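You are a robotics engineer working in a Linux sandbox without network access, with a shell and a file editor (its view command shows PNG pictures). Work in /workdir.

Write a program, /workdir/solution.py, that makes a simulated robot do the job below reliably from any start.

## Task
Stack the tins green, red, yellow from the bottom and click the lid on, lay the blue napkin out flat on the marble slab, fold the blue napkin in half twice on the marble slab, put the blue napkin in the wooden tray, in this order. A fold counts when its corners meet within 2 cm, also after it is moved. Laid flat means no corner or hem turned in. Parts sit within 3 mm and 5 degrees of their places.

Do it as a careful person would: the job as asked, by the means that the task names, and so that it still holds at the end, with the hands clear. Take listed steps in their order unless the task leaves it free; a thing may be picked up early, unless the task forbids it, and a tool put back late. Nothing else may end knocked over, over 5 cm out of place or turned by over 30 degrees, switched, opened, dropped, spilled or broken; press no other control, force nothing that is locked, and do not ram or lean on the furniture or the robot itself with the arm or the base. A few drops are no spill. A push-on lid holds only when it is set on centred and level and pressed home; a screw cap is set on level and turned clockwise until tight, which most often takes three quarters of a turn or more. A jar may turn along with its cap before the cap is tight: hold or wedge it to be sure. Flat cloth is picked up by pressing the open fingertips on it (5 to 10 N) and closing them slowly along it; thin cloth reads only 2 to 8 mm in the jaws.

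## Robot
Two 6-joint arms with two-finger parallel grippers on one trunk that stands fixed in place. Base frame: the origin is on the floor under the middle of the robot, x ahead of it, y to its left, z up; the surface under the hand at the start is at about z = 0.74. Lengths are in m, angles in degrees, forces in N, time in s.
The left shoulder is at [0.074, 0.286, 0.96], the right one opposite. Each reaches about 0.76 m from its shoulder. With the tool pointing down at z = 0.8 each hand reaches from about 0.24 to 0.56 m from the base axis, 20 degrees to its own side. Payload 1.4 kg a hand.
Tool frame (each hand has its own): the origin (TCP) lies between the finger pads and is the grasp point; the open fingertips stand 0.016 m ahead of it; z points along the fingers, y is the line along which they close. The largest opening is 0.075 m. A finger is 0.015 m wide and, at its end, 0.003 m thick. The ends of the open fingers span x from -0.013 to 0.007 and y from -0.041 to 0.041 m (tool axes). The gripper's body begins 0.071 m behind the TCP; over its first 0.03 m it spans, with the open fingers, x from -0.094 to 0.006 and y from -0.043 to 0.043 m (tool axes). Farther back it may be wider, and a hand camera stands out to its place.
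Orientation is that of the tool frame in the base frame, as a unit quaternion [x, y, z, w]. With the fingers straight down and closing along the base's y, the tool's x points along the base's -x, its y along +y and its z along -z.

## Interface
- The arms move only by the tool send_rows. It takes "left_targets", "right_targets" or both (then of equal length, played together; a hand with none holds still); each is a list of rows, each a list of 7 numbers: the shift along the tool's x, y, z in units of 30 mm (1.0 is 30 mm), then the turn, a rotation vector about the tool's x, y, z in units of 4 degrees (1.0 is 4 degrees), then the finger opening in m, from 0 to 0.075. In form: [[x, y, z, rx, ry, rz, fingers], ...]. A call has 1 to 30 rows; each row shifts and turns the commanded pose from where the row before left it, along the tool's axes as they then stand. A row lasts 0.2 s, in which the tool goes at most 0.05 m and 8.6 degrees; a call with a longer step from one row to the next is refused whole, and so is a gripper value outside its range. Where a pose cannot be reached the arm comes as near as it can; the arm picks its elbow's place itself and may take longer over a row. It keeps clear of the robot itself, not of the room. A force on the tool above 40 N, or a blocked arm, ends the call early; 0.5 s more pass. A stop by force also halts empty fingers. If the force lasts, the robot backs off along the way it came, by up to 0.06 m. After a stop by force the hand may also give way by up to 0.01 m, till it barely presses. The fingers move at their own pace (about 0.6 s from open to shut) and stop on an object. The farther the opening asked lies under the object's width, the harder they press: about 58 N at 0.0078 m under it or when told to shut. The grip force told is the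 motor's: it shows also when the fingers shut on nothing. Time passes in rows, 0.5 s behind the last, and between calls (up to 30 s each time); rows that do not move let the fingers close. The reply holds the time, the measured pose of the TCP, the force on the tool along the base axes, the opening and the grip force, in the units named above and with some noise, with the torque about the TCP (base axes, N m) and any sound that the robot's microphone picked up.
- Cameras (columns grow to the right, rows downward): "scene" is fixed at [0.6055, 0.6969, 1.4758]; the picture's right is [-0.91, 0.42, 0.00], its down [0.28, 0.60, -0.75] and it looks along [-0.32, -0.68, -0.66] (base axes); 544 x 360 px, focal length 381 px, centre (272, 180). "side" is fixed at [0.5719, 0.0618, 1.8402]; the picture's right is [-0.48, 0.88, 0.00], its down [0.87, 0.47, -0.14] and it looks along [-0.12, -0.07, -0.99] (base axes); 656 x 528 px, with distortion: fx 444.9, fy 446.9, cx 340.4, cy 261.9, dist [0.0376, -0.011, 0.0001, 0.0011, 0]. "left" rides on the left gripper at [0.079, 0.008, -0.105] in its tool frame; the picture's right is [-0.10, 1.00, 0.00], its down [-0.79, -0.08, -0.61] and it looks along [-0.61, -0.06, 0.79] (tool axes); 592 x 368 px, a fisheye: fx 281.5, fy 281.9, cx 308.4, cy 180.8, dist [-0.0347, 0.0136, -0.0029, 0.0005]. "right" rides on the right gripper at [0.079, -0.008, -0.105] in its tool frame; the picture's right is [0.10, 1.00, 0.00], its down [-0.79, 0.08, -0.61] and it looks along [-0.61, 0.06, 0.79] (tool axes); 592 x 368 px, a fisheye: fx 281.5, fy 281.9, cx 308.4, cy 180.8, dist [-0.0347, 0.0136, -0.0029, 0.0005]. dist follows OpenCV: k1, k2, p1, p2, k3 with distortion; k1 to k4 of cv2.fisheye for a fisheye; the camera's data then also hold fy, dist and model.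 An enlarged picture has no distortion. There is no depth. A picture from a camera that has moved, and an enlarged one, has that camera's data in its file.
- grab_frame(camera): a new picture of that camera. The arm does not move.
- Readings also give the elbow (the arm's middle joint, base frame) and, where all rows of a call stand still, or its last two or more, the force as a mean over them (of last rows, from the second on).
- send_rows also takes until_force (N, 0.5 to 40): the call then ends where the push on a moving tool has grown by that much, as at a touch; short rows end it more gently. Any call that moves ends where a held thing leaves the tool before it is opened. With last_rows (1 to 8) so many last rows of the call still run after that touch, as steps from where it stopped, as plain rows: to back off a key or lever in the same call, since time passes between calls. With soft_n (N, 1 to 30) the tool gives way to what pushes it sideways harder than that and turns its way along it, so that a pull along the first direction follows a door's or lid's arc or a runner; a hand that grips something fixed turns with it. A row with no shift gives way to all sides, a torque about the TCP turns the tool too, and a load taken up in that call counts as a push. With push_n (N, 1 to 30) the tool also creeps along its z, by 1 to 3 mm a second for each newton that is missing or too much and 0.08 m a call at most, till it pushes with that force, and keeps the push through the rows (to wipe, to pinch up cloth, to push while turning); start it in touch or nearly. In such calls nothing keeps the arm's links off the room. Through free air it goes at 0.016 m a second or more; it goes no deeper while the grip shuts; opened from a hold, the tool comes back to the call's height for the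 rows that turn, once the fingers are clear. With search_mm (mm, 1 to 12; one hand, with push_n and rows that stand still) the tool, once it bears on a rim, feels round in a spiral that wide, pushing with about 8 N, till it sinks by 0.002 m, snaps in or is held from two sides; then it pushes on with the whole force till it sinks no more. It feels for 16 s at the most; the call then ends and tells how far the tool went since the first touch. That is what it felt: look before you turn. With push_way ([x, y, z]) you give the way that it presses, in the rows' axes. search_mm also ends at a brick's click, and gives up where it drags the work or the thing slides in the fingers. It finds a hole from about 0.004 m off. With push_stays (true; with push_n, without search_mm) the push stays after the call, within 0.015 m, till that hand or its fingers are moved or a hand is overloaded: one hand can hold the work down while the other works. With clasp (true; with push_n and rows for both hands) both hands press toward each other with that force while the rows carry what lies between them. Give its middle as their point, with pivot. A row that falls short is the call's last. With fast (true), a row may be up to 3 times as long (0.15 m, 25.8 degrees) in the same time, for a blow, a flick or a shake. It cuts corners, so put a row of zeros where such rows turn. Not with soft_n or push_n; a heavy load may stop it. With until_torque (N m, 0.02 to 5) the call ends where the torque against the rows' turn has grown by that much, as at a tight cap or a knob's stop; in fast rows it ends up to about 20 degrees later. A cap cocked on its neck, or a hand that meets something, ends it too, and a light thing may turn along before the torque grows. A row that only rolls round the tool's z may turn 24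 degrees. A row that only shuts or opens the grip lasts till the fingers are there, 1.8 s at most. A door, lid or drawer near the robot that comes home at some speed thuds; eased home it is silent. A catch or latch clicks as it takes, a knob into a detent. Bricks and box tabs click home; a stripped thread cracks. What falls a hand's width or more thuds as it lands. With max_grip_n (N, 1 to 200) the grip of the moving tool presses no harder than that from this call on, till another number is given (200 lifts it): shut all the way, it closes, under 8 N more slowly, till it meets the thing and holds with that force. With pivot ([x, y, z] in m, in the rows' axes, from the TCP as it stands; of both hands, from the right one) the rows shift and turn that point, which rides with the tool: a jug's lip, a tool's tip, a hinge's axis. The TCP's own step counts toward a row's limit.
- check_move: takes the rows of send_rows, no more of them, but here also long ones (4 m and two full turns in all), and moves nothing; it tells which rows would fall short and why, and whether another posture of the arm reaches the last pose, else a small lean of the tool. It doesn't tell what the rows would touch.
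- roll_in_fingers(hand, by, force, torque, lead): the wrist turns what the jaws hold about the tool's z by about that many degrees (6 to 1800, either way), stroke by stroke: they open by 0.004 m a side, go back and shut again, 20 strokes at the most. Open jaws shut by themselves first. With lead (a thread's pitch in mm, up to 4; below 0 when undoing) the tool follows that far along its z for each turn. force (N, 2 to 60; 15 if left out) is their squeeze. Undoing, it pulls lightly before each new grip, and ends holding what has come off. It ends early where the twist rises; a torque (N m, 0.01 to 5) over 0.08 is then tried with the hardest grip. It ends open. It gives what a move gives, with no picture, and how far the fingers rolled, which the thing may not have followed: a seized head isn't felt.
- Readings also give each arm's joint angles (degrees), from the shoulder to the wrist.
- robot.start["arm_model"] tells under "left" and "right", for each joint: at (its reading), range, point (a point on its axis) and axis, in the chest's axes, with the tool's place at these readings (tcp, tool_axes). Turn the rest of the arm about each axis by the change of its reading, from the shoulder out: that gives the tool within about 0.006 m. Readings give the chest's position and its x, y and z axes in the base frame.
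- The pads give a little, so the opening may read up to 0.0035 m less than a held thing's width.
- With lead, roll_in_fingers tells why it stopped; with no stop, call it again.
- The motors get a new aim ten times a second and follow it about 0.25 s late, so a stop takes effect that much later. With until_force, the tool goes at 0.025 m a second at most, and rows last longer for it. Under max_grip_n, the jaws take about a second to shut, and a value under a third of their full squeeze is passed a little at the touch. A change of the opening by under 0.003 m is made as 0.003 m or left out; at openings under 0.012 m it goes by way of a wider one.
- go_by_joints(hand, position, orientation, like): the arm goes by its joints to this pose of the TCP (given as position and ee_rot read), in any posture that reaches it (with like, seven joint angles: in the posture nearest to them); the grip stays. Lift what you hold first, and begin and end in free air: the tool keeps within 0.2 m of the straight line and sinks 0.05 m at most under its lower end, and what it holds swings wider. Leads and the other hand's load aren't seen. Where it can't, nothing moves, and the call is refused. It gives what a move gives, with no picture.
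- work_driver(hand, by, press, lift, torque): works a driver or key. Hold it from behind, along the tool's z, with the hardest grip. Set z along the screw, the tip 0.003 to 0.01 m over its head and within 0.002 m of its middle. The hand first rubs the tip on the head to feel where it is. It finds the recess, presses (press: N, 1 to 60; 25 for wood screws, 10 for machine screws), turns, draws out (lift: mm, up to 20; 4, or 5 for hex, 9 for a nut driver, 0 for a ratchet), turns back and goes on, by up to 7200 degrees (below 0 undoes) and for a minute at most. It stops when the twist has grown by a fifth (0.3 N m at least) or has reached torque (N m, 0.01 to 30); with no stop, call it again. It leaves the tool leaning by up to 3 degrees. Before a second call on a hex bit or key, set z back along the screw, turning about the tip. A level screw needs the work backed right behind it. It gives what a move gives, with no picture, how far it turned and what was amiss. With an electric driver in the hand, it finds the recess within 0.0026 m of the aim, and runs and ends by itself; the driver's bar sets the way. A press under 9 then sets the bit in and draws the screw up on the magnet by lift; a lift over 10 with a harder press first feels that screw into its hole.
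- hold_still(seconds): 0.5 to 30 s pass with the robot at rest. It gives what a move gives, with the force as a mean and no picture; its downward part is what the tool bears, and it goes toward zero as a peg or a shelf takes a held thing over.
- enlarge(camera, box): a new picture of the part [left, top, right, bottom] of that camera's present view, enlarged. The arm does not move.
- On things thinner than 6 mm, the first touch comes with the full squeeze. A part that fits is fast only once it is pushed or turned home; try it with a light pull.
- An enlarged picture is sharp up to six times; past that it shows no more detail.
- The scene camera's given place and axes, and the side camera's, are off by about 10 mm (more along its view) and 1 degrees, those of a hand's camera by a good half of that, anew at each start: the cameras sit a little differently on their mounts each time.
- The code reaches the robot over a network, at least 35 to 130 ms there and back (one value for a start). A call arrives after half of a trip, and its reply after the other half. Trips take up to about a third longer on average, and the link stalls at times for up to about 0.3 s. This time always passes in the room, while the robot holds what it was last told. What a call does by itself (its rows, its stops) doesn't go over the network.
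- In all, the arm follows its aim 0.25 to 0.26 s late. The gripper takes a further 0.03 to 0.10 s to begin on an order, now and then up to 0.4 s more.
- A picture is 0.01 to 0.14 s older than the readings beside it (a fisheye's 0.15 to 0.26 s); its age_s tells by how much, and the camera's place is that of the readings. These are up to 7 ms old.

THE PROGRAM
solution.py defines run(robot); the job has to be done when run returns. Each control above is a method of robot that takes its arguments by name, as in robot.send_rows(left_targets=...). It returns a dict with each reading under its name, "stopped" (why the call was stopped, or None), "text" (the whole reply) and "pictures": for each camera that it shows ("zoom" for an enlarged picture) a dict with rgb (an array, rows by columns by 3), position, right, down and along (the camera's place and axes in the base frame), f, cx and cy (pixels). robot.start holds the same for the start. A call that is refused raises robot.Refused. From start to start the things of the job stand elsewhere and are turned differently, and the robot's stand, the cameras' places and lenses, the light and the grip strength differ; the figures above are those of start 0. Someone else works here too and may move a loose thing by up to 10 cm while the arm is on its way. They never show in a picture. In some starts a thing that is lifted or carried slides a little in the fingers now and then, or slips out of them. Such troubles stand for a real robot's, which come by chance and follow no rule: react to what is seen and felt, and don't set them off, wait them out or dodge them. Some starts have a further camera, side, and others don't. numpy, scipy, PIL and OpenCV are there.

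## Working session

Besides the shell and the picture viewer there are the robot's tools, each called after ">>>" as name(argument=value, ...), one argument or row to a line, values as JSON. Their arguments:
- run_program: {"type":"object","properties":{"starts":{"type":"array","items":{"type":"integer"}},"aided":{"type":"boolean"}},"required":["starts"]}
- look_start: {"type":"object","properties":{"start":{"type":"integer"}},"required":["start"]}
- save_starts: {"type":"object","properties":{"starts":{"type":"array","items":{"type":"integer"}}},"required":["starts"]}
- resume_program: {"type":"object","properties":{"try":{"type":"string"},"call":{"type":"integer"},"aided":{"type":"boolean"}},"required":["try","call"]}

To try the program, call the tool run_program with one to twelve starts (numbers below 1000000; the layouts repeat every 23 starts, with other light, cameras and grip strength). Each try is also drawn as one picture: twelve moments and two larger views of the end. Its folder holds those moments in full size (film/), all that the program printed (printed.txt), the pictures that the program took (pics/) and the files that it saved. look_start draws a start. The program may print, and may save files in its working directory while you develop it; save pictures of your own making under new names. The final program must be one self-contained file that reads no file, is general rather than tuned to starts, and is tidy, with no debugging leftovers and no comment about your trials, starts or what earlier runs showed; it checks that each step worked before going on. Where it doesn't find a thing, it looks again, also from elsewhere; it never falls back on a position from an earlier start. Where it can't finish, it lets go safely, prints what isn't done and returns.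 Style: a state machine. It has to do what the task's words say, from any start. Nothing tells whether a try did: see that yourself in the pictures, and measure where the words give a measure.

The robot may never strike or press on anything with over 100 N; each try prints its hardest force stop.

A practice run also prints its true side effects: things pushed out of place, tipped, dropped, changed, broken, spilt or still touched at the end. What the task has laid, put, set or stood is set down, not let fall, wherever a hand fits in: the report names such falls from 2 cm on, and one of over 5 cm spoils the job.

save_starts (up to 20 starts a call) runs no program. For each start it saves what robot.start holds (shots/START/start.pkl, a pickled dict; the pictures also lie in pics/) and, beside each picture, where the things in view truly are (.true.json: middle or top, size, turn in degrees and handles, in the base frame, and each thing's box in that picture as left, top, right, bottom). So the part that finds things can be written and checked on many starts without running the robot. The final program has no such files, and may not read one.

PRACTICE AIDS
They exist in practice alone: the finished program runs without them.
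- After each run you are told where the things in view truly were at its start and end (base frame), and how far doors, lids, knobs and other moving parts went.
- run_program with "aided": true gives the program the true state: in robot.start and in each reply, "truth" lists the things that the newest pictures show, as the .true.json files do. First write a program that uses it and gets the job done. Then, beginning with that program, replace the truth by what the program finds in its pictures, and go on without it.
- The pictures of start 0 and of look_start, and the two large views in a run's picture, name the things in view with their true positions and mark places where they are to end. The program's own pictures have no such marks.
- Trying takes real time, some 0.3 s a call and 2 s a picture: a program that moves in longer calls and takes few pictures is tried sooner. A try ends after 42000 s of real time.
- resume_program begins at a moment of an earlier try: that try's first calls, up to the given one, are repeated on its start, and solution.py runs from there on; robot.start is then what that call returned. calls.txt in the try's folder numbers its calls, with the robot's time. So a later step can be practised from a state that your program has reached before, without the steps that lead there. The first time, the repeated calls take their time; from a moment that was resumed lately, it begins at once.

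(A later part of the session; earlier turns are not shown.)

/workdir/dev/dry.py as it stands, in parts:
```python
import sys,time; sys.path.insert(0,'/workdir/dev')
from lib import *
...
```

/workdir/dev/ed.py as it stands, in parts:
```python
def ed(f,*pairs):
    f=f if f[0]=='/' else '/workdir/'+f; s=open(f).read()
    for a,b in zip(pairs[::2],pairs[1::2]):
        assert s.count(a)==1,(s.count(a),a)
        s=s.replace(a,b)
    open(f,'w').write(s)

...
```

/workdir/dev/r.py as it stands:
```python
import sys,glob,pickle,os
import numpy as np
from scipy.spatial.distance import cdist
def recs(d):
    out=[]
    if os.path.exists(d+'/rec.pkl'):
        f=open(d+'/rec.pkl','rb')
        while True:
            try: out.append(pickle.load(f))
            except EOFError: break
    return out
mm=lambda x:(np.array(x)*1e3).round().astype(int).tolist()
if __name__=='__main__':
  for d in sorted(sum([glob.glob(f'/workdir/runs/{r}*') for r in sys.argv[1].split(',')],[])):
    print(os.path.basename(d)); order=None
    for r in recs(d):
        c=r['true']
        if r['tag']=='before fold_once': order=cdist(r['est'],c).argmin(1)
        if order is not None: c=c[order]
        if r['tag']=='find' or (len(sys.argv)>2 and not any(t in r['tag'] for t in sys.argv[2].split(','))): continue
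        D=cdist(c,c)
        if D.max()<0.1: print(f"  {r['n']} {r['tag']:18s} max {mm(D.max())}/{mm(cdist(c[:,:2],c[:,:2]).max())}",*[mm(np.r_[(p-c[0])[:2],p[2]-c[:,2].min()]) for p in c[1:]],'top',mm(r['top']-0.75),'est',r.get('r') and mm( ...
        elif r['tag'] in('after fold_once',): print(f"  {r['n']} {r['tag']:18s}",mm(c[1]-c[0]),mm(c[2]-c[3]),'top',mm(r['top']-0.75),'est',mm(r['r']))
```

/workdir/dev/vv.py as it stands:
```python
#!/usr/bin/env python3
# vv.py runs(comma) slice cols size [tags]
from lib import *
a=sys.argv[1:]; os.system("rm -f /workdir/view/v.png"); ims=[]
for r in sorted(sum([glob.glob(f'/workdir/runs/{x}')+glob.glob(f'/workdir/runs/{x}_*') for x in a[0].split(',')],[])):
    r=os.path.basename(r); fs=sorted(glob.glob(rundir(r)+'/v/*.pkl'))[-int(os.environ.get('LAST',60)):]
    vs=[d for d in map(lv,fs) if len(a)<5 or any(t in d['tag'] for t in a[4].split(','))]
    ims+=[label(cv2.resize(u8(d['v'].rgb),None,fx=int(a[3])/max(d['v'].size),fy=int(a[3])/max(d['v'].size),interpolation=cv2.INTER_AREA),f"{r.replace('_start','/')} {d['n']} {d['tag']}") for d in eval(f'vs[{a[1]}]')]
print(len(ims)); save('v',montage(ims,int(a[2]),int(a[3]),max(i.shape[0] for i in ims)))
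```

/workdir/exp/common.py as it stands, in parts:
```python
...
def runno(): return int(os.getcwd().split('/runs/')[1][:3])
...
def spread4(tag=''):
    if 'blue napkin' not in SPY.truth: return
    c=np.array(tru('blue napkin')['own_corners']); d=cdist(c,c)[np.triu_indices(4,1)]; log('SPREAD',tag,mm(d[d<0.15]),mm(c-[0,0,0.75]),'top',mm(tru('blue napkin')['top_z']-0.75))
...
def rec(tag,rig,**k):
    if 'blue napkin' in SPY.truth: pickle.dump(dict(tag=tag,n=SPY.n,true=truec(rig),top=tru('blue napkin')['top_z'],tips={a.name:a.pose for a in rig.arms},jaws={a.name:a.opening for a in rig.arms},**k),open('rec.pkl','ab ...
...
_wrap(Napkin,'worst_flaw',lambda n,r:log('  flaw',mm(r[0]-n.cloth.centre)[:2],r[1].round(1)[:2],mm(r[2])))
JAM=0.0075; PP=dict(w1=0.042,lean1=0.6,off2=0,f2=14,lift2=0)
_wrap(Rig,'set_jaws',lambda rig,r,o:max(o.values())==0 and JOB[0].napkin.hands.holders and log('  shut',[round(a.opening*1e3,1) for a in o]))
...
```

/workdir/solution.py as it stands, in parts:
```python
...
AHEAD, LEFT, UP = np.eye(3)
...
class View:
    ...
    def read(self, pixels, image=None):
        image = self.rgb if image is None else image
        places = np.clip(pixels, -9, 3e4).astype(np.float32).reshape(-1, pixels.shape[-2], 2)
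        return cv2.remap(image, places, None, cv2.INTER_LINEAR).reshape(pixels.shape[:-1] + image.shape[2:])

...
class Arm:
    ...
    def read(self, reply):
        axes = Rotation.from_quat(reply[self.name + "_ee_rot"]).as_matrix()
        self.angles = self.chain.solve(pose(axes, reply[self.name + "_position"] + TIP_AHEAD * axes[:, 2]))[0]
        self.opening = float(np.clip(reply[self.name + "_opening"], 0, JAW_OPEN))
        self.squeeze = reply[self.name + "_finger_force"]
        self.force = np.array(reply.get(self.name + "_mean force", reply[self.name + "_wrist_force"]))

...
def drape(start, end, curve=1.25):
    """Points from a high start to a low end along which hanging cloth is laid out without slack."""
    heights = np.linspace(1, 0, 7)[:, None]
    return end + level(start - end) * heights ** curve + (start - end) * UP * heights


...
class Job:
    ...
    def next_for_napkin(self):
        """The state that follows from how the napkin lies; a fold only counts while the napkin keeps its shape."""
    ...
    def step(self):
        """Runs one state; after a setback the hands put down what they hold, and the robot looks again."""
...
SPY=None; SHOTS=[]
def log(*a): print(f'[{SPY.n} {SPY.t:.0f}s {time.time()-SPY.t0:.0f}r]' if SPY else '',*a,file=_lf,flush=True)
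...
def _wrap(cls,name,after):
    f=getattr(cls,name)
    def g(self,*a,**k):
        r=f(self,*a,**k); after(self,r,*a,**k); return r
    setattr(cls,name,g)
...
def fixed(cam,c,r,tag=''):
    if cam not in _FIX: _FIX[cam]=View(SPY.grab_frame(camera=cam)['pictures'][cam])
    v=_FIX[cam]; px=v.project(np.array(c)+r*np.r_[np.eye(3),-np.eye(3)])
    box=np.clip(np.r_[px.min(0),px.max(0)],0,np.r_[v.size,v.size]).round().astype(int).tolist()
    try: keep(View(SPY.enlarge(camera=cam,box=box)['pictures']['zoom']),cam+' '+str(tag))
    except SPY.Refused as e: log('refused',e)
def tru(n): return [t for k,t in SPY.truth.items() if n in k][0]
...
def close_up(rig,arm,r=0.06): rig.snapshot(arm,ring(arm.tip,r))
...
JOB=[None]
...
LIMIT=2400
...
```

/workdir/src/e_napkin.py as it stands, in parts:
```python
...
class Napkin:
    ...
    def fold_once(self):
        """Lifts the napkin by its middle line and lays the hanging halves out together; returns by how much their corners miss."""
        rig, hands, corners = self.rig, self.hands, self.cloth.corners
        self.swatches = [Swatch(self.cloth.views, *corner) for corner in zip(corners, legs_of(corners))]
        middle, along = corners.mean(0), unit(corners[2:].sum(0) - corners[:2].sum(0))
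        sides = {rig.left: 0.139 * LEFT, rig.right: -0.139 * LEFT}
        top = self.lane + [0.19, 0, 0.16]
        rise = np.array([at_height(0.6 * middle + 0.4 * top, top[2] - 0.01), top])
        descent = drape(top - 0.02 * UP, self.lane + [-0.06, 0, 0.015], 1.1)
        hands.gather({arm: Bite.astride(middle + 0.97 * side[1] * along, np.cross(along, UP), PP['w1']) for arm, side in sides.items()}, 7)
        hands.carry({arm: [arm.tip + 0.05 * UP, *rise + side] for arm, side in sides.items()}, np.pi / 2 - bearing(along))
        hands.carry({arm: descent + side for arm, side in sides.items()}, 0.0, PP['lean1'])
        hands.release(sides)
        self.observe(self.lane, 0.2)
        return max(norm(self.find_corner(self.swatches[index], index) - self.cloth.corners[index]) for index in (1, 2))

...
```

View /workdir/view/v.png

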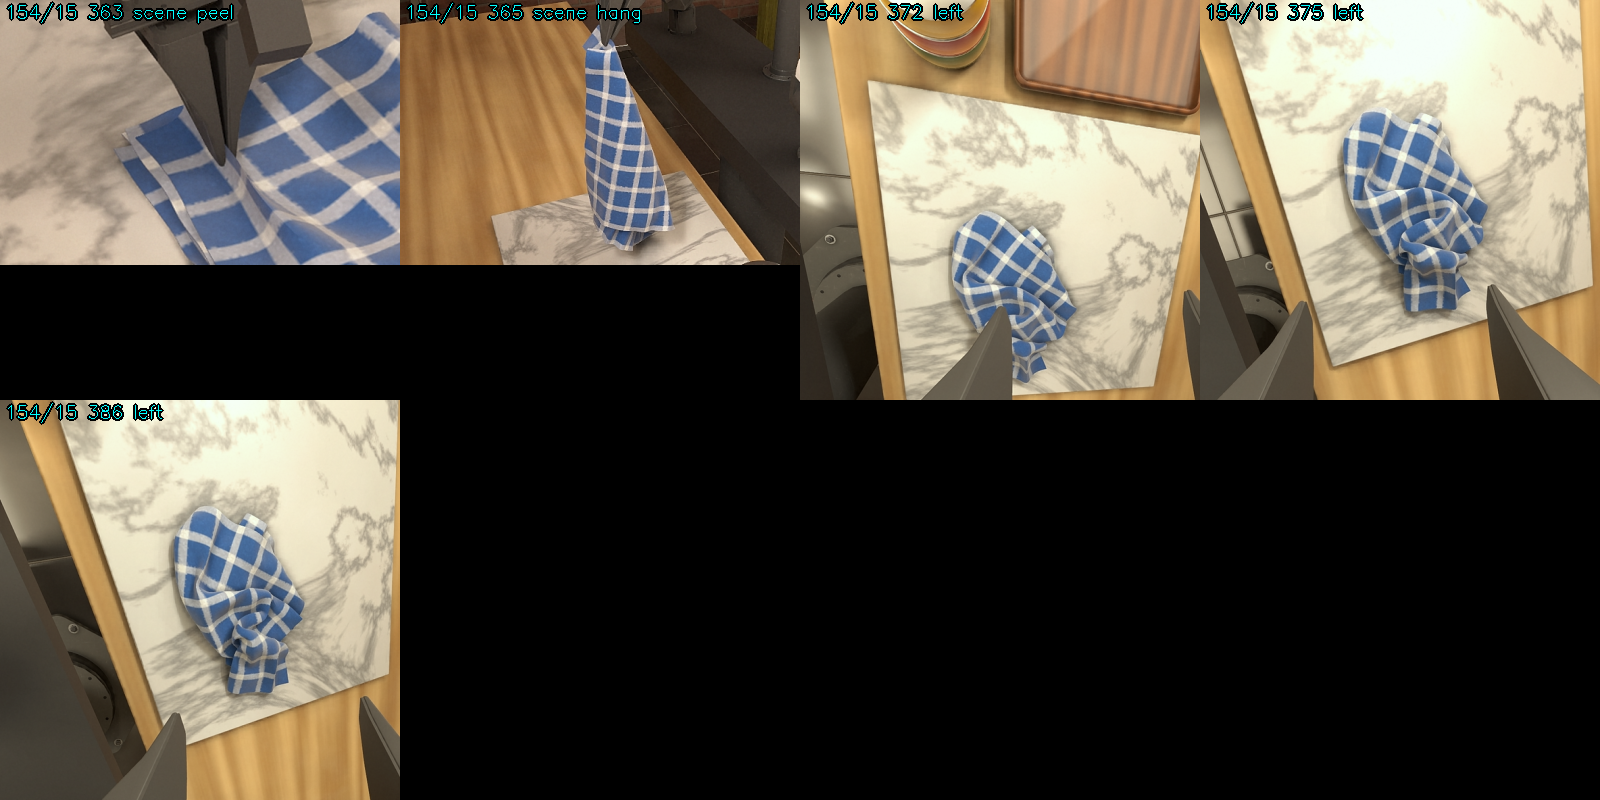

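```bash
cd /workdir && cat > /tmp/e.py <<'EOF'
import sys; sys.path.insert(0,'/workdir/dev')
from ed import *
ed('src/e_napkin.py',"descent = drape(top - 0.02 * UP, self.lane + [-0.06, 0, 0.015], 1.1)","descent = np.r_[drape(top - 0.02 * UP, self.lane + [-0.06 + PP['drag1'], 0, 0.015], 1.1), [self.lane + [-0.06, 0, 0.013]]]")
ed('exp/common.py',"lean1=0.6,","lean1=0.6,drag1=0.005,")
EOF
python3 /tmp/e.py && cat > exp/loop.py <<'EOF'
FOLD_TOLERANCE=np.inf; LIMIT=1e9; SOFT,HARD=4300,5500
def _carried(h,r,ways,*a,**k):
    if JOB[0].state in('fold_once','fold_twice'):
        fixed('scene',np.mean([a.tip for a in ways],0)-0.04*UP,0.16 if len(ways)>1 else 0.12,'carried'); rec('carried',h.rig)
_wrap(ClothHands,'carry',_carried)
def _shut(rig,r,o):
    if max(o.values())==0 and JOB[0].state in('fold_once','fold_twice'):
        for a in o: close_up(rig,a,0.07)
_wrap(Rig,'set_jaws',_shut)
def main(job):
    rnd=np.random.default_rng(int(os.getcwd().split('start')[-1].split('/')[0])+1000*runno()); el=lambda:time.time()-SPY.t0; errors=0
    while job.state!='done' and el()<HARD+400*job.folds and errors<5 and job.visits['find_parts']<10:
        s=job.state; job.visits[s]+=1
        if s in('fold_once','fold_twice'):
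            PP.update({k:float(rnd.choice(v)) for k,v in CHOICES.items()}); log('PP',PP); rec('PP',job.rig,pp=dict(PP))
        try:
            job.step()
            if s in('fold_once','fold_twice','put_away') and job.state!='find_napkin':
                fixed('scene',job.napkin.cloth.centre,0.14 if s=='fold_once' else 0.1,s); spread4(s)
                c=np.array(tru('blue napkin')['own_corners']); d=np.sort(cdist(c,c)[np.triu_indices(4,1)])
                if job.folds and (d[1]>0.022 if s=='fold_once' else s=='fold_twice' and el()<SOFT):
                    job.folds=0; job.state=job.next_for_napkin()
        except Exception: log(traceback.format_exc()); errors+=1; job.state='find_napkin'
CHOICES=dict(w1=[0.04,0.046],lean1=[0.6,1.05],drag1=[0.005,0.06],off2=[0,0.015],f2=[8,16],lift2=[0,0.003])
EOF
dev/x.sh exp/common.py exp/loop.py; python3 -c "import ast;ast.parse(open('solution.py').read())"
```

```text
(no output)
```

>>> run_program(
  starts=[46,48,50,51,53,55,56,57,59,62,63,64],
  aided=true,
)

```text
start 46: the program ran to its end; ended at 1801 s after 998 calls; force stops 0; side effects: none; picture: runs/155_start46/film.png
truly, at the start (base frame, m): green tiffin tin middle [0.337, 0.206, 0.763], turned 160.0 degrees; red tiffin tin middle [0.405, -0.297, 0.763], turned -81.0 degrees; yellow tiffin tin middle [0.341, 0.347, 0.763], turned -42.0 degrees; tiffin lid middle [0.407, -0.416, 0.754], turned 176.0 degrees; blue napkin middle [0.556, -0.423, 0.765], its own corners [[0.573, -0.392, 0.741], [0.647, -0.455, 0.744], [0.631, -0.39, 0.747], [0.474, -0.369, 0.741]], 16% lying open; marble slab top [0.46, -0.06, 0.75], turned -90.0 degrees; lunch tray top [0.535, 0.251, 0.745], turned -89.0 degrees; wooden tray middle [0.535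, 0.251, 0.751], turned -89.0 degrees
truly, at the end (base frame, m): green tiffin tin middle [0.337, 0.206, 0.763], turned 159.0 degrees; red tiffin tin middle [0.338, 0.206, 0.803], turned 26.0 degrees; yellow tiffin tin middle [0.339, 0.206, 0.843], turned -45.0 degrees; tiffin lid middle [0.339, 0.206, 0.874], turned -113.0 degrees; blue napkin middle [0.39, -0.065, 0.754], its own corners [[0.463, -0.224, 0.77], [0.451, -0.186, 0.76], [0.461, 0.087, 0.751], [0.463, 0.08, 0.752]], 48% lying open; marble slab top [0.46, -0.06, 0.75], turned -90.0 degrees; lunch tray top [0.535, 0.251, 0.745], turned -89.0 degrees; wooden tray middle [0.535, 0.251, 0.751], turned -89.0 degrees

start 48: the program ran to its end; ended at 1754 s after 958 calls; force stops 0; side effects: lunch napkin is still touched; picture: runs/155_start48/film.png
truly, at the start (base frame, m): green tiffin tin middle [0.255, 0.22, 0.763], turned -70.0 degrees; red tiffin tin middle [0.269, -0.24, 0.763], turned -93.0 degrees; yellow tiffin tin middle [0.295, 0.35, 0.763], turned 24.0 degrees; tiffin lid middle [0.378, -0.393, 0.754], turned 108.0 degrees; blue napkin middle [0.535, -0.304, 0.763], its own corners [[0.539, -0.291, 0.741], [0.62, -0.354, 0.741], [0.563, -0.262, 0.741], [0.436, -0.247, 0.742]], 16% lying open; marble slab top [0.41, -0.01, 0.75], turned -90.0 degrees; lunch tray top [0.484, 0.3, 0.745], turned -90.0 degrees; wooden tray middle [0.484, 0.3, 0.751], turned -90.0 degrees
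truly, at the end (base frame, m): green tiffin tin middle [0.255, 0.22, 0.763], turned -70.0 degrees; red tiffin tin middle [0.255, 0.221, 0.803], turned -104.0 degrees; yellow tiffin tin middle [0.255, 0.222, 0.843], turned 25.0 degrees; tiffin lid middle [0.255, 0.222, 0.874], turned 173.0 degrees; blue napkin middle [0.352, -0.191, 0.754], its own corners [[0.179, -0.149, 0.74], [0.346, -0.391, 0.768], [0.294, -0.161, 0.761], [0.407, -0.016, 0.751]], 64% lying open; marble slab top [0.41, -0.01, 0.75], turned -90.0 degrees; lunch tray top [0.484, 0.3, 0.745], turned -90.0 degrees

start 50: the program ran to its end; ended at 1721 s after 914 calls; force stops 0; side effects: none; picture: runs/155_start50/film.png
truly, at the start (base frame, m): green tiffin tin middle [0.297, 0.412, 0.763], turned 11.0 degrees; red tiffin tin middle [0.221, -0.09, 0.763], turned -88.0 degrees; yellow tiffin tin middle [0.266, 0.525, 0.763], turned 1.0 degrees; tiffin lid middle [0.248, -0.215, 0.754], turned 120.0 degrees; blue napkin middle [0.47, -0.148, 0.764], its own corners [[0.456, -0.116, 0.741], [0.556, -0.129, 0.741], [0.475, -0.092, 0.743], [0.381, -0.144, 0.748]], 15% lying open; marble slab top [0.36, 0.14, 0.75], turned -90.0 degrees; lunch tray top [0.509, 0.459, 0.745], turned -96.0 degrees; wooden tray middle [0.509, 0.459, 0.751], turned -96.0 degrees
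truly, at the end (base frame, m): green tiffin tin middle [0.297, 0.412, 0.763], turned 11.0 degrees; red tiffin tin middle [0.298, 0.412, 0.803], turned -18.0 degrees; yellow tiffin tin middle [0.298, 0.412, 0.843], turned 1.0 degrees; tiffin lid middle [0.298, 0.412, 0.874], turned -141.0 degrees; blue napkin middle [0.366, 0.143, 0.752], its own corners [[0.208, 0.295, 0.751], [0.515, 0.288, 0.755], [0.517, -0.007, 0.757], [0.213, -0.011, 0.756]], 96% lying open; marble slab top [0.36, 0.14, 0.75], turned -90.0 degrees; lunch tray top [0.509, 0.459, 0.745], turned -96.0 degrees

start 51: the program ran to its end; ended at 756 s after 565 calls; force stops 1, the hardest at 45 N; side effects: tiffin yellow on the floor; picture: runs/155_start51/film.png
truly, at the start (base frame, m): green tiffin tin middle [0.27, 0.437, 0.763], turned 123.0 degrees; red tiffin tin middle [0.344, -0.074, 0.763], turned -98.0 degrees; yellow tiffin tin middle [0.278, 0.566, 0.763], turned -89.0 degrees; tiffin lid middle [0.375, -0.193, 0.754], turned -13.0 degrees; blue napkin middle [0.513, -0.114, 0.762], its own corners [[0.524, -0.086, 0.741], [0.611, -0.138, 0.744], [0.543, -0.067, 0.755], [0.422, -0.077, 0.741]], 18% lying open; marble slab top [0.41, 0.19, 0.75], turned -90.0 degrees; lunch tray top [0.51, 0.513, 0.745], turned -84.0 degrees; wooden tray middle [0.51, 0.513, 0.751], turned -84.0 degrees
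truly, at the end (base frame, m): green tiffin tin middle [0.271, 0.435, 0.763], turned 124.0 degrees; red tiffin tin middle [0.271, 0.435, 0.803], turned -12.0 degrees; yellow tiffin tin middle [-0.764, 0.535, 0.023], turned 80.0 degrees; tiffin lid middle [0.375, -0.193, 0.754], turned -13.0 degrees; blue napkin middle [0.513, -0.114, 0.762], its own corners [[0.524, -0.086, 0.741], [0.611, -0.138, 0.744], [0.543, -0.067, 0.755], [0.422, -0.077, 0.741]], 18% lying open; marble slab top [0.41, 0.19, 0.75], turned -90.0 degrees; lunch tray top [0.51, 0.513, 0.745], turned -84.0 degrees; wooden tray middle [0.51, 0.513, 0.751], turned -84.0 degrees

start 53: the program ran to its end; ended at 1603 s after 843 calls; force stops 0; side effects: none; picture: runs/155_start53/film.png
truly, at the start (base frame, m): green tiffin tin middle [0.336, 0.523, 0.763], turned 39.0 degrees; red tiffin tin middle [0.386, 0.044, 0.763], turned -122.0 degrees; yellow tiffin tin middle [0.346, 0.654, 0.763], turned -77.0 degrees; tiffin lid middle [0.442, -0.085, 0.754], turned 172.0 degrees; blue napkin middle [0.638, 0.003, 0.763], its own corners [[0.634, 0.024, 0.741], [0.712, -0.054, 0.741], [0.673, 0.046, 0.741], [0.528, 0.056, 0.742]], 17% lying open; marble slab top [0.46, 0.29, 0.75], turned -90.0 degrees; lunch tray top [0.53, 0.602, 0.745], turned -90.0 degrees; wooden tray middle [0.53, 0.602, 0.751], turned -90.0 degrees
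truly, at the end (base frame, m): green tiffin tin middle [0.337, 0.524, 0.763], turned 39.0 degrees; red tiffin tin middle [0.337, 0.525, 0.803], turned -51.0 degrees; yellow tiffin tin middle [0.337, 0.525, 0.843], turned -74.0 degrees; tiffin lid middle [0.337, 0.525, 0.874], turned -116.0 degrees; blue napkin middle [0.463, 0.29, 0.753], its own corners [[0.547, 0.151, 0.752], [0.325, 0.131, 0.751], [0.303, 0.437, 0.751], [0.584, 0.421, 0.759]], 88% lying open; marble slab top [0.46, 0.29, 0.75], turned -90.0 degrees; lunch tray top [0.53, 0.602, 0.745], turned -90.0 degrees

start 55: the program ran to its end; ended at 1642 s after 979 calls; force stops 0; side effects: none; picture: runs/155_start55/film.png
truly, at the start (base frame, m): green tiffin tin middle [0.247, 0.169, 0.763], turned -90.0 degrees; red tiffin tin middle [0.252, -0.31, 0.763], turned -76.0 degrees; yellow tiffin tin middle [0.269, 0.29, 0.763], turned 128.0 degrees; tiffin lid middle [0.21, -0.449, 0.754], turned -61.0 degrees; blue napkin middle [0.487, -0.407, 0.765], its own corners [[0.482, -0.379, 0.741], [0.581, -0.429, 0.741], [0.509, -0.363, 0.752], [0.408, -0.371, 0.741]], 16% lying open; marble slab top [0.36, -0.06, 0.75], turned -90.0 degrees; lunch tray top [0.497, 0.27, 0.745], turned -90.0 degrees; wooden tray middle [0.497, 0.27, 0.751], turned -90.0 degrees
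truly, at the end (base frame, m): green tiffin tin middle [0.247, 0.169, 0.763], turned -90.0 degrees; red tiffin tin middle [0.247, 0.17, 0.803], turned 2.0 degrees; yellow tiffin tin middle [0.247, 0.17, 0.843], turned 135.0 degrees; tiffin lid middle [0.247, 0.17, 0.874], turned 11.0 degrees; blue napkin middle [0.491, 0.272, 0.751], its own corners [[0.548, 0.17, 0.756], [0.545, 0.2, 0.773], [0.536, 0.207, 0.746], [0.554, 0.197, 0.746]], 27% lying open; marble slab top [0.36, -0.06, 0.75], turned -90.0 degrees; lunch tray top [0.497, 0.27, 0.745], turned -90.0 degrees; wooden tray middle [0.497, 0.27, 0.751], turned -90.0 degrees

start 56: the program ran to its end; ended at 1819 s after 1048 calls; force stops 0; side effects: lunch napkin is still touched; picture: runs/155_start56/film.png
truly, at the start (base frame, m): green tiffin tin middle [0.289, 0.556, 0.763], turned -116.0 degrees; red tiffin tin middle [0.35, 0.052, 0.763], turned 179.0 degrees; yellow tiffin tin middle [0.296, 0.68, 0.763], turned 89.0 degrees; tiffin lid middle [0.334, -0.09, 0.754], turned 110.0 degrees; blue napkin middle [0.542, 0.022, 0.764], its own corners [[0.541, 0.05, 0.741], [0.631, -0.001, 0.741], [0.584, 0.057, 0.775], [0.444, 0.034, 0.74]], 18% lying open; marble slab top [0.41, 0.29, 0.75], turned -90.0 degrees; lunch tray top [0.497, 0.612, 0.745], turned -94.0 degrees; wooden tray middle [0.497, 0.612, 0.751], turned -94.0 degrees
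truly, at the end (base frame, m): green tiffin tin middle [0.274, 0.587, 0.763], turned -111.0 degrees; red tiffin tin middle [0.274, 0.588, 0.803], turned -111.0 degrees; yellow tiffin tin middle [0.273, 0.589, 0.843], turned 90.0 degrees; tiffin lid middle [0.273, 0.589, 0.874], turned -170.0 degrees; blue napkin middle [0.332, -0.2, 0.748], its own corners [[0.388, -0.053, 0.741], [0.403, -0.062, 0.763], [0.336, -0.357, 0.787], [0.327, -0.35, 0.741]], 36% lying open; marble slab top [0.41, 0.29, 0.75], turned -90.0 degrees; lunch tray top [0.496, 0.622, 0.745], turned -98.0 degrees

start 57: the program ran to its end; ended at 1795 s after 1004 calls; force stops 0; side effects: none; picture: runs/155_start57/film.png
truly, at the start (base frame, m): green tiffin tin middle [0.204, 0.473, 0.763], turned -143.0 degrees; red tiffin tin middle [0.229, 0.002, 0.763], turned -90.0 degrees; yellow tiffin tin middle [0.226, 0.633, 0.763], turned -52.0 degrees; tiffin lid middle [0.257, -0.121, 0.754], turned 158.0 degrees; blue napkin middle [0.496, -0.026, 0.765], its own corners [[0.506, 0.001, 0.741], [0.571, -0.073, 0.741], [0.549, 0.01, 0.747], [0.41, -0.006, 0.741]], 17% lying open; marble slab top [0.36, 0.24, 0.75], turned -90.0 degrees; lunch tray top [0.44, 0.571, 0.745], turned -89.0 degrees; wooden tray middle [0.44, 0.571, 0.751], turned -89.0 degrees
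truly, at the end (base frame, m): green tiffin tin middle [0.205, 0.473, 0.763], turned -143.0 degrees; red tiffin tin middle [0.205, 0.472, 0.803], turned -17.0 degrees; yellow tiffin tin middle [0.206, 0.472, 0.843], turned -75.0 degrees; tiffin lid middle [0.206, 0.472, 0.874], turned -118.0 degrees; blue napkin middle [0.431, 0.574, 0.751], its own corners [[0.488, 0.502, 0.765], [0.518, 0.512, 0.746], [0.513, 0.49, 0.751], [0.484, 0.497, 0.748]], 27% lying open; marble slab top [0.36, 0.24, 0.75], turned -90.0 degrees; lunch tray top [0.44, 0.571, 0.745], turned -89.0 degrees; wooden tray middle [0.44, 0.571, 0.751], turned -89.0 degrees

start 59: the program ran to its end; ended at 1560 s after 874 calls; force stops 0; side effects: none; picture: runs/155_start59/film.png
truly, at the start (base frame, m): green tiffin tin middle [0.344, 0.324, 0.763], turned 1.0 degrees; red tiffin tin middle [0.42, -0.194, 0.763], turned -97.0 degrees; yellow tiffin tin middle [0.334, 0.442, 0.763], turned 91.0 degrees; tiffin lid middle [0.413, -0.317, 0.754], turned -72.0 degrees; blue napkin middle [0.613, -0.252, 0.764], its own corners [[0.629, -0.228, 0.741], [0.708, -0.301, 0.741], [0.673, -0.215, 0.741], [0.505, -0.163, 0.741]], 18% lying open; marble slab top [0.46, 0.04, 0.75], turned -90.0 degrees; lunch tray top [0.536, 0.367, 0.745], turned -86.0 degrees; wooden tray middle [0.536, 0.367, 0.751], turned -86.0 degrees
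truly, at the end (base frame, m): green tiffin tin middle [0.346, 0.325, 0.763], turned 1.0 degrees; red tiffin tin middle [0.346, 0.325, 0.803], turned 10.0 degrees; yellow tiffin tin middle [0.346, 0.326, 0.843], turned 91.0 degrees; tiffin lid middle [0.346, 0.326, 0.874], turned 71.0 degrees; blue napkin middle [0.564, -0.083, 0.757], its own corners [[0.526, -0.163, 0.748], [0.64, -0.214, 0.753], [0.384, -0.075, 0.759], [0.628, 0.065, 0.771]], 49% lying open; marble slab top [0.46, 0.04, 0.75], turned -90.0 degrees; lunch tray top [0.536, 0.369, 0.745], turned -87.0 degrees; wooden tray middle [0.536, 0.369, 0.751], turned -87.0 degrees

start 62: the program ran to its end; ended at 748 s after 576 calls; force stops 0; side effects: tiffin red on the floor; picture: runs/155_start62/film.png
truly, at the start (base frame, m): green tiffin tin middle [0.371, 0.25, 0.763], turned -7.0 degrees; red tiffin tin middle [0.416, -0.266, 0.763], turned -91.0 degrees; yellow tiffin tin middle [0.41, 0.374, 0.763], turned -74.0 degrees; tiffin lid middle [0.402, -0.387, 0.754], turned -3.0 degrees; blue napkin middle [0.614, -0.363, 0.764], its own corners [[0.617, -0.33, 0.741], [0.698, -0.381, 0.742], [0.666, -0.309, 0.741], [0.546, -0.318, 0.741]], 14% lying open; marble slab top [0.51, -0.01, 0.75], turned -90.0 degrees; lunch tray top [0.588, 0.312, 0.745], turned -90.0 degrees; wooden tray middle [0.588, 0.312, 0.751], turned -90.0 degrees
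truly, at the end (base frame, m): green tiffin tin middle [0.347, 0.244, 0.763], turned -14.0 degrees; red tiffin tin middle [0.134, 1.03, 0.023], turned -98.0 degrees; yellow tiffin tin middle [0.388, 0.375, 0.763], turned -78.0 degrees; tiffin lid middle [0.402, -0.387, 0.754], turned -3.0 degrees; blue napkin middle [0.614, -0.363, 0.764], its own corners [[0.617, -0.33, 0.741], [0.698, -0.381, 0.742], [0.666, -0.309, 0.741], [0.546, -0.318, 0.741]], 14% lying open; marble slab top [0.51, -0.01, 0.75], turned -90.0 degrees; lunch tray top [0.588, 0.312, 0.745], turned -90.0 degrees

start 63: the program ran to its end; ended at 1611 s after 857 calls; force stops 0; side effects: none; picture: runs/155_start63/film.png
truly, at the start (base frame, m): green tiffin tin middle [0.399, 0.152, 0.763], turned -108.0 degrees; red tiffin tin middle [0.383, -0.341, 0.763], turned -87.0 degrees; yellow tiffin tin middle [0.355, 0.289, 0.763], turned -124.0 degrees; tiffin lid middle [0.452, -0.467, 0.754], turned 94.0 degrees; blue napkin middle [0.628, -0.392, 0.762], its own corners [[0.626, -0.359, 0.741], [0.715, -0.406, 0.741], [0.668, -0.346, 0.76], [0.572, -0.343, 0.741]], 15% lying open; marble slab top [0.51, -0.11, 0.75], turned -90.0 degrees; lunch tray top [0.605, 0.217, 0.745], turned -86.0 degrees; wooden tray middle [0.605, 0.217, 0.751], turned -86.0 degrees
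truly, at the end (base frame, m): green tiffin tin middle [0.399, 0.152, 0.763], turned -108.0 degrees; red tiffin tin middle [0.4, 0.153, 0.803], turned -37.0 degrees; yellow tiffin tin middle [0.4, 0.153, 0.843], turned -126.0 degrees; tiffin lid middle [0.4, 0.153, 0.874], turned 166.0 degrees; blue napkin middle [0.592, -0.237, 0.757], its own corners [[0.693, -0.333, 0.755], [0.614, -0.187, 0.75], [0.533, -0.039, 0.751], [0.508, -0.324, 0.745]], 48% lying open; marble slab top [0.51, -0.11, 0.75], turned -90.0 degrees; lunch tray top [0.605, 0.217, 0.745], turned -86.0 degrees

start 64: the program ran to its end; ended at 1694 s after 925 calls; force stops 0; side effects: lunch napkin is still touched; picture: runs/155_start64/film.png
truly, at the start (base frame, m): green tiffin tin middle [0.232, 0.295, 0.763], turned -96.0 degrees; red tiffin tin middle [0.221, -0.193, 0.763], turned -179.0 degrees; yellow tiffin tin middle [0.234, 0.445, 0.763], turned -97.0 degrees; tiffin lid middle [0.317, -0.34, 0.754], turned 124.0 degrees; blue napkin middle [0.504, -0.268, 0.762], its own corners [[0.514, -0.252, 0.741], [0.584, -0.333, 0.741], [0.559, -0.217, 0.741], [0.412, -0.189, 0.759]], 18% lying open; marble slab top [0.36, 0.04, 0.75], turned -90.0 degrees; lunch tray top [0.44, 0.366, 0.745], turned -91.0 degrees; wooden tray middle [0.44, 0.366, 0.751], turned -91.0 degrees
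truly, at the end (base frame, m): green tiffin tin middle [0.233, 0.295, 0.763], turned -96.0 degrees; red tiffin tin middle [0.233, 0.296, 0.803], turned -164.0 degrees; yellow tiffin tin middle [0.233, 0.297, 0.843], turned -103.0 degrees; tiffin lid middle [0.233, 0.297, 0.874], turned -140.0 degrees; blue napkin middle [0.336, -0.179, 0.754], its own corners [[0.358, -0.38, 0.748], [0.381, -0.168, 0.741], [0.366, 0.001, 0.751], [0.342, -0.099, 0.768]], 33% lying open; marble slab top [0.36, 0.04, 0.75], turned -90.0 degrees; lunch tray top [0.44, 0.366, 0.745], turned -91.0 degrees
```

```bash
cd /workdir/dev; cat > seq.py <<'EOF'
import sys,glob,re,os
AB=dict(find_parts='P',move_part='',find_napkin='n',draw_out='D',stretch='',lay_flat='L',scrape='sc',sweep='sw',centre='c',fold_once='F1',fold_twice='F2',line_up='li',put_away='PA',tuck_in='tu',finish='FIN',done='DONE',fetch='fe',calibrate='cal')
for d in sorted(glob.glob(f'/workdir/runs/{sys.argv[1]}*')):
    o=[]; last=''
    for l in open(d+'/log.txt'):
        m=re.match(r'\[(\d+) (\d+)s (\d+)r\] (.*)',l)
        if not m: continue
        n,s,r,t=m.groups(); last=f'{s}s {r}r'
        if t.startswith('STATE'):
            a=AB.get(t.split()[-1],t.split()[-1])
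            if a: o.append(a+(n if len(sys.argv)>2 else ''))
        elif t.startswith('SETBACK'): o.append('!'+re.sub(r"['\"]\) \[.*",'',t)[-22:]+'!')
        elif 'Traceback' in t: o.append('CRASH')
    print(os.path.basename(d),last,' '.join(o))
EOF
python3 seq.py 155 n; python3 r.py 155 after
```

```text
155_start46 1801s 5609r P73 n278 D282 !annot be reached there! n302 D306 !s now the measured one! n315 D321 L355 sc377 sw401 sc415 F1441 !me up in a clean ridge! n458 sw468 sc484 F1505 F2539 li572 !annot be reached there! n594 D598 L629 sc648 sw668 sc685 sw709 sc720 L744 D766 L801 !s now the measured one! n817 D820 D849 D878 L918 sc941 F1964 F2997
155_start48 1754s 5575r P71 n250 D254 D288 L320 sc341 F1362 F2395 L433 sc455 F1480 F2513 !me up in a clean ridge! n528 F2535 !s now the measured one! n544 D548 D582 D617 L651 sc671 F1696 c732 D768 L802 F1820 F2855 li886 PA900 fe918 n931 D941
155_start50 1720s 5595r P72 n228 D232 L264 sc285 sw309 sc318 F1338 F2372 li400 D431 D462 D495 L529 F1550 F2581 !me up in a clean ridge! n594 F2597 D629 L663 F1684 !me up in a clean ridge! n701 sc708 F1730 F2761 D796 !up between the fingers! n807 D811 !ipped from the fingers! n822 D829 D859 L894 F1914
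155_start51 756s 735r P71 !s now the measured one! P121 !s now the measured one! P241 !('not in sight: yellow! P281 !('not in sight: yellow! P322 !('not in sight: yellow! P362 !('not in sight: yellow! P403 !('not in sight: yellow! P443 !('not in sight: yellow! P484 !('not in sight: yellow! P524 !('not in sight: yellow! P565
155_start53 1603s 5537r P71 n220 D224 D253 D284 D315 L349 sc370 sw389 F1403 F2438 D474 fe506 n516 D522 D555 D589 D621 L655 sc676 F1700 c731 D764 L799 sc820 sw843
155_start55 1642s 4765r P73 n350 D354 L390 c409 F1426 F2459 li497 sc534 F1556 F2588 li620 D659 D695 D733 L766 sc787 sw810 sc824 F1848 F2884 !me up in a clean ridge! n897 F2901 li935 PA955 FIN977 DONE979
155_start56 1818s 5645r P71 n322 D326 L356 sc375 F1397 F2432 !s now the measured one! n438 D444 D475 D510 L545 sc566 F1590 F2624 L655 sc676 sw699 sc712 F1735 F2769 !me up in a clean ridge! n784 F2790 li814 n828 D834 D869 L899 sc920 sw944 sc958 sw982 F1994 F21028
155_start57 1795s 5415r P71 n224 D228 L257 sc278 sw300 sc314 F1336 F2371 D404 L437 L464 D485 D519 D550 !up between the fingers! n561 L568 sc589 sw612 F1625 L659 D681 D718 L753 sc774 sw796 sc809 sw831 sc843 L866 sc885 F1907 F2941 li969 PA982 FIN1002 DONE1004
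155_start59 1560s 5571r P71 !s now the measured one! P157 n284 D288 L322 sc343 F1363 F2397 !me up in a clean ridge! n411 D414 D448 D482 D515 D546 D576 D610 L643 sc664 sw688 sc701 F1725 F2758 D798 D831 D874
155_start62 748s 738r P71 ! stopped: out of reach! P161 !ck is not where it was! P252 !ck is not where it was! P294 !ack('not in sight: red! P333 !ack('not in sight: red! P373 !ack('not in sight: red! P413 !ack('not in sight: red! P453 !ack('not in sight: red! P493 !ack('not in sight: red! P533 !ack('not in sight: red! P576
155_start63 1611s 5520r P71 n287 D291 !annot be reached there! n307 D311 L347 !up between the fingers! n359 L363 !ipped from the fingers! n379 D382 D413 D453 D487 D521 D552 D583 D620 D651 L682 L701 D724 D758 D790 D827 D857
155_start64 1694s 5593r P71 n262 D266 D298 L332 !ipped from the fingers! n348 D351 D380 L416 sc437 sw460 sc473 F1496 F2530 D563 D600 D637 L671 L692 D711 D746 D780 sc811 sw836 sc852 F1878 F2909
155_start46
  539 after fold_once    [-14, -8, 2] [-7, -13, -1] top 14 est 19
  569 after fold_twice   max 53/53 [-4, -2, 2] [-23, 47, 1] [-15, -1, 0] top 26 est 3
  997 after fold_once    [12, -38, 10] [2, -7, 1] top 22 est 22
155_start48
  395 after fold_once    [1, 5, 0] [-17, 12, 9] top 13 est 16
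  513 after fold_once    [4, 7, 8] [-10, 9, 3] top 22 est 14
  732 after fold_once    [-8, 21, 11] [-5, 27, 18] top 20 est 21
  855 after fold_once    [-9, -11, 3] [-15, -8, -9] top 24 est 23
  883 after fold_twice   max 99/96 [32, -1, 23] [-20, 79, 0] [-46, 16, 1] top 28 est 19
  900 after line_up      max 99/98 [0, 3, 16] [-33, 92, 0] [-65, 31, 0] top 28 est None
155_start50
  372 after fold_once    [-4, -11, 4] [-4, -11, 1] top 22 est 9
  397 after fold_twice   max 33/32 [12, 4, 9] [-6, -3, 0] [-4, -24, 0] top 27 est 18
  581 after fold_once    [-6, 0, 13] [-18, 4, -8] top 15 est 19
  761 after fold_once    [-1, 15, 2] [-14, 20, 2] top 13 est 24
155_start51
155_start53
  438 after fold_once    [8, -39, 0] [-12, -12, -13] top 15 est 28
  731 after fold_once    [15, -13, -10] [-23, -18, 8] top 24 est 13
155_start55
  459 after fold_once    [0, 2, 3] [1, 4, 0] top 12 est 9
  494 after fold_twice   max 28/28 [-5, -16, 0] [-2, 12, 0] [-12, 2, 0] top 17 est 7
  588 after fold_once    [2, 1, 3] [4, -5, 0] top 14 est 10
  617 after fold_twice   max 40/40 [1, 26, 17] [14, 37, 0] [5, 29, 2] top 30 est 8
  884 after fold_once    [1, 13, 11] [-4, 9, 0] top 23 est 7
  932 after fold_twice   max 45/44 [-4, 10, 18] [-26, 35, 0] [-5, 29, 0] top 20 est 7
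  955 after line_up      max 46/44 [-4, 10, 19] [-24, 37, 0] [-3, 29, 0] top 23 est None
  971 after put_away     max 40/39 [-3, 30, 27] [-12, 37, 0] [6, 27, 0] top 23 est None
155_start56
  432 after fold_once    [-4, 2, 2] [-3, 3, -1] top 18 est 8
  624 after fold_once    [20, 6, -5] [32, 0, 11] top 27 est 11
  769 after fold_once    [15, 9, -10] [18, 4, -7] top 22 est 15
  811 after fold_twice   max 54/49 [10, 10, 16] [39, 29, 0] [11, 24, 0] top 37 est 13
  1028 after fold_once    [-29, 1, 16] [16, -7, 21] top 22 est 21
155_start57
  371 after fold_once    [-2, 16, 19] [0, 0, 1] top 20 est 9
  659 after fold_once    [-15, -31, -10] [6, -24, 0] top 30 est 19
  941 after fold_once    [2, -4, 19] [-9, -13, 15] top 20 est 11
  966 after fold_twice   max 54/51 [8, -1, 17] [4, 50, 0] [32, 10, 2] top 31 est 22
  982 after line_up      max 52/51 [5, 2, 18] [5, 51, 0] [31, 10, 2] top 31 est None
  996 after put_away     max 37/37 [4, 5, 19] [34, 15, 0] [29, -7, 5] top 26 est None
155_start59
  397 after fold_once    [17, 9, 0] [-1, 11, 1] top 22 est 11
  758 after fold_once    [2, 15, 3] [-9, 22, -12] top 18 est 15
155_start62
155_start63
155_start64
  530 after fold_once    [-5, 8, 1] [20, 16, -7] top 18 est 16
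  909 after fold_once    [1, -16, -2] [2, -33, 18] top 21 est 29
```

```bash
cd /workdir/dev && LAST=2000 python3 vv.py 155 : 5 380 "scene fold_once"
```

```text
25
```

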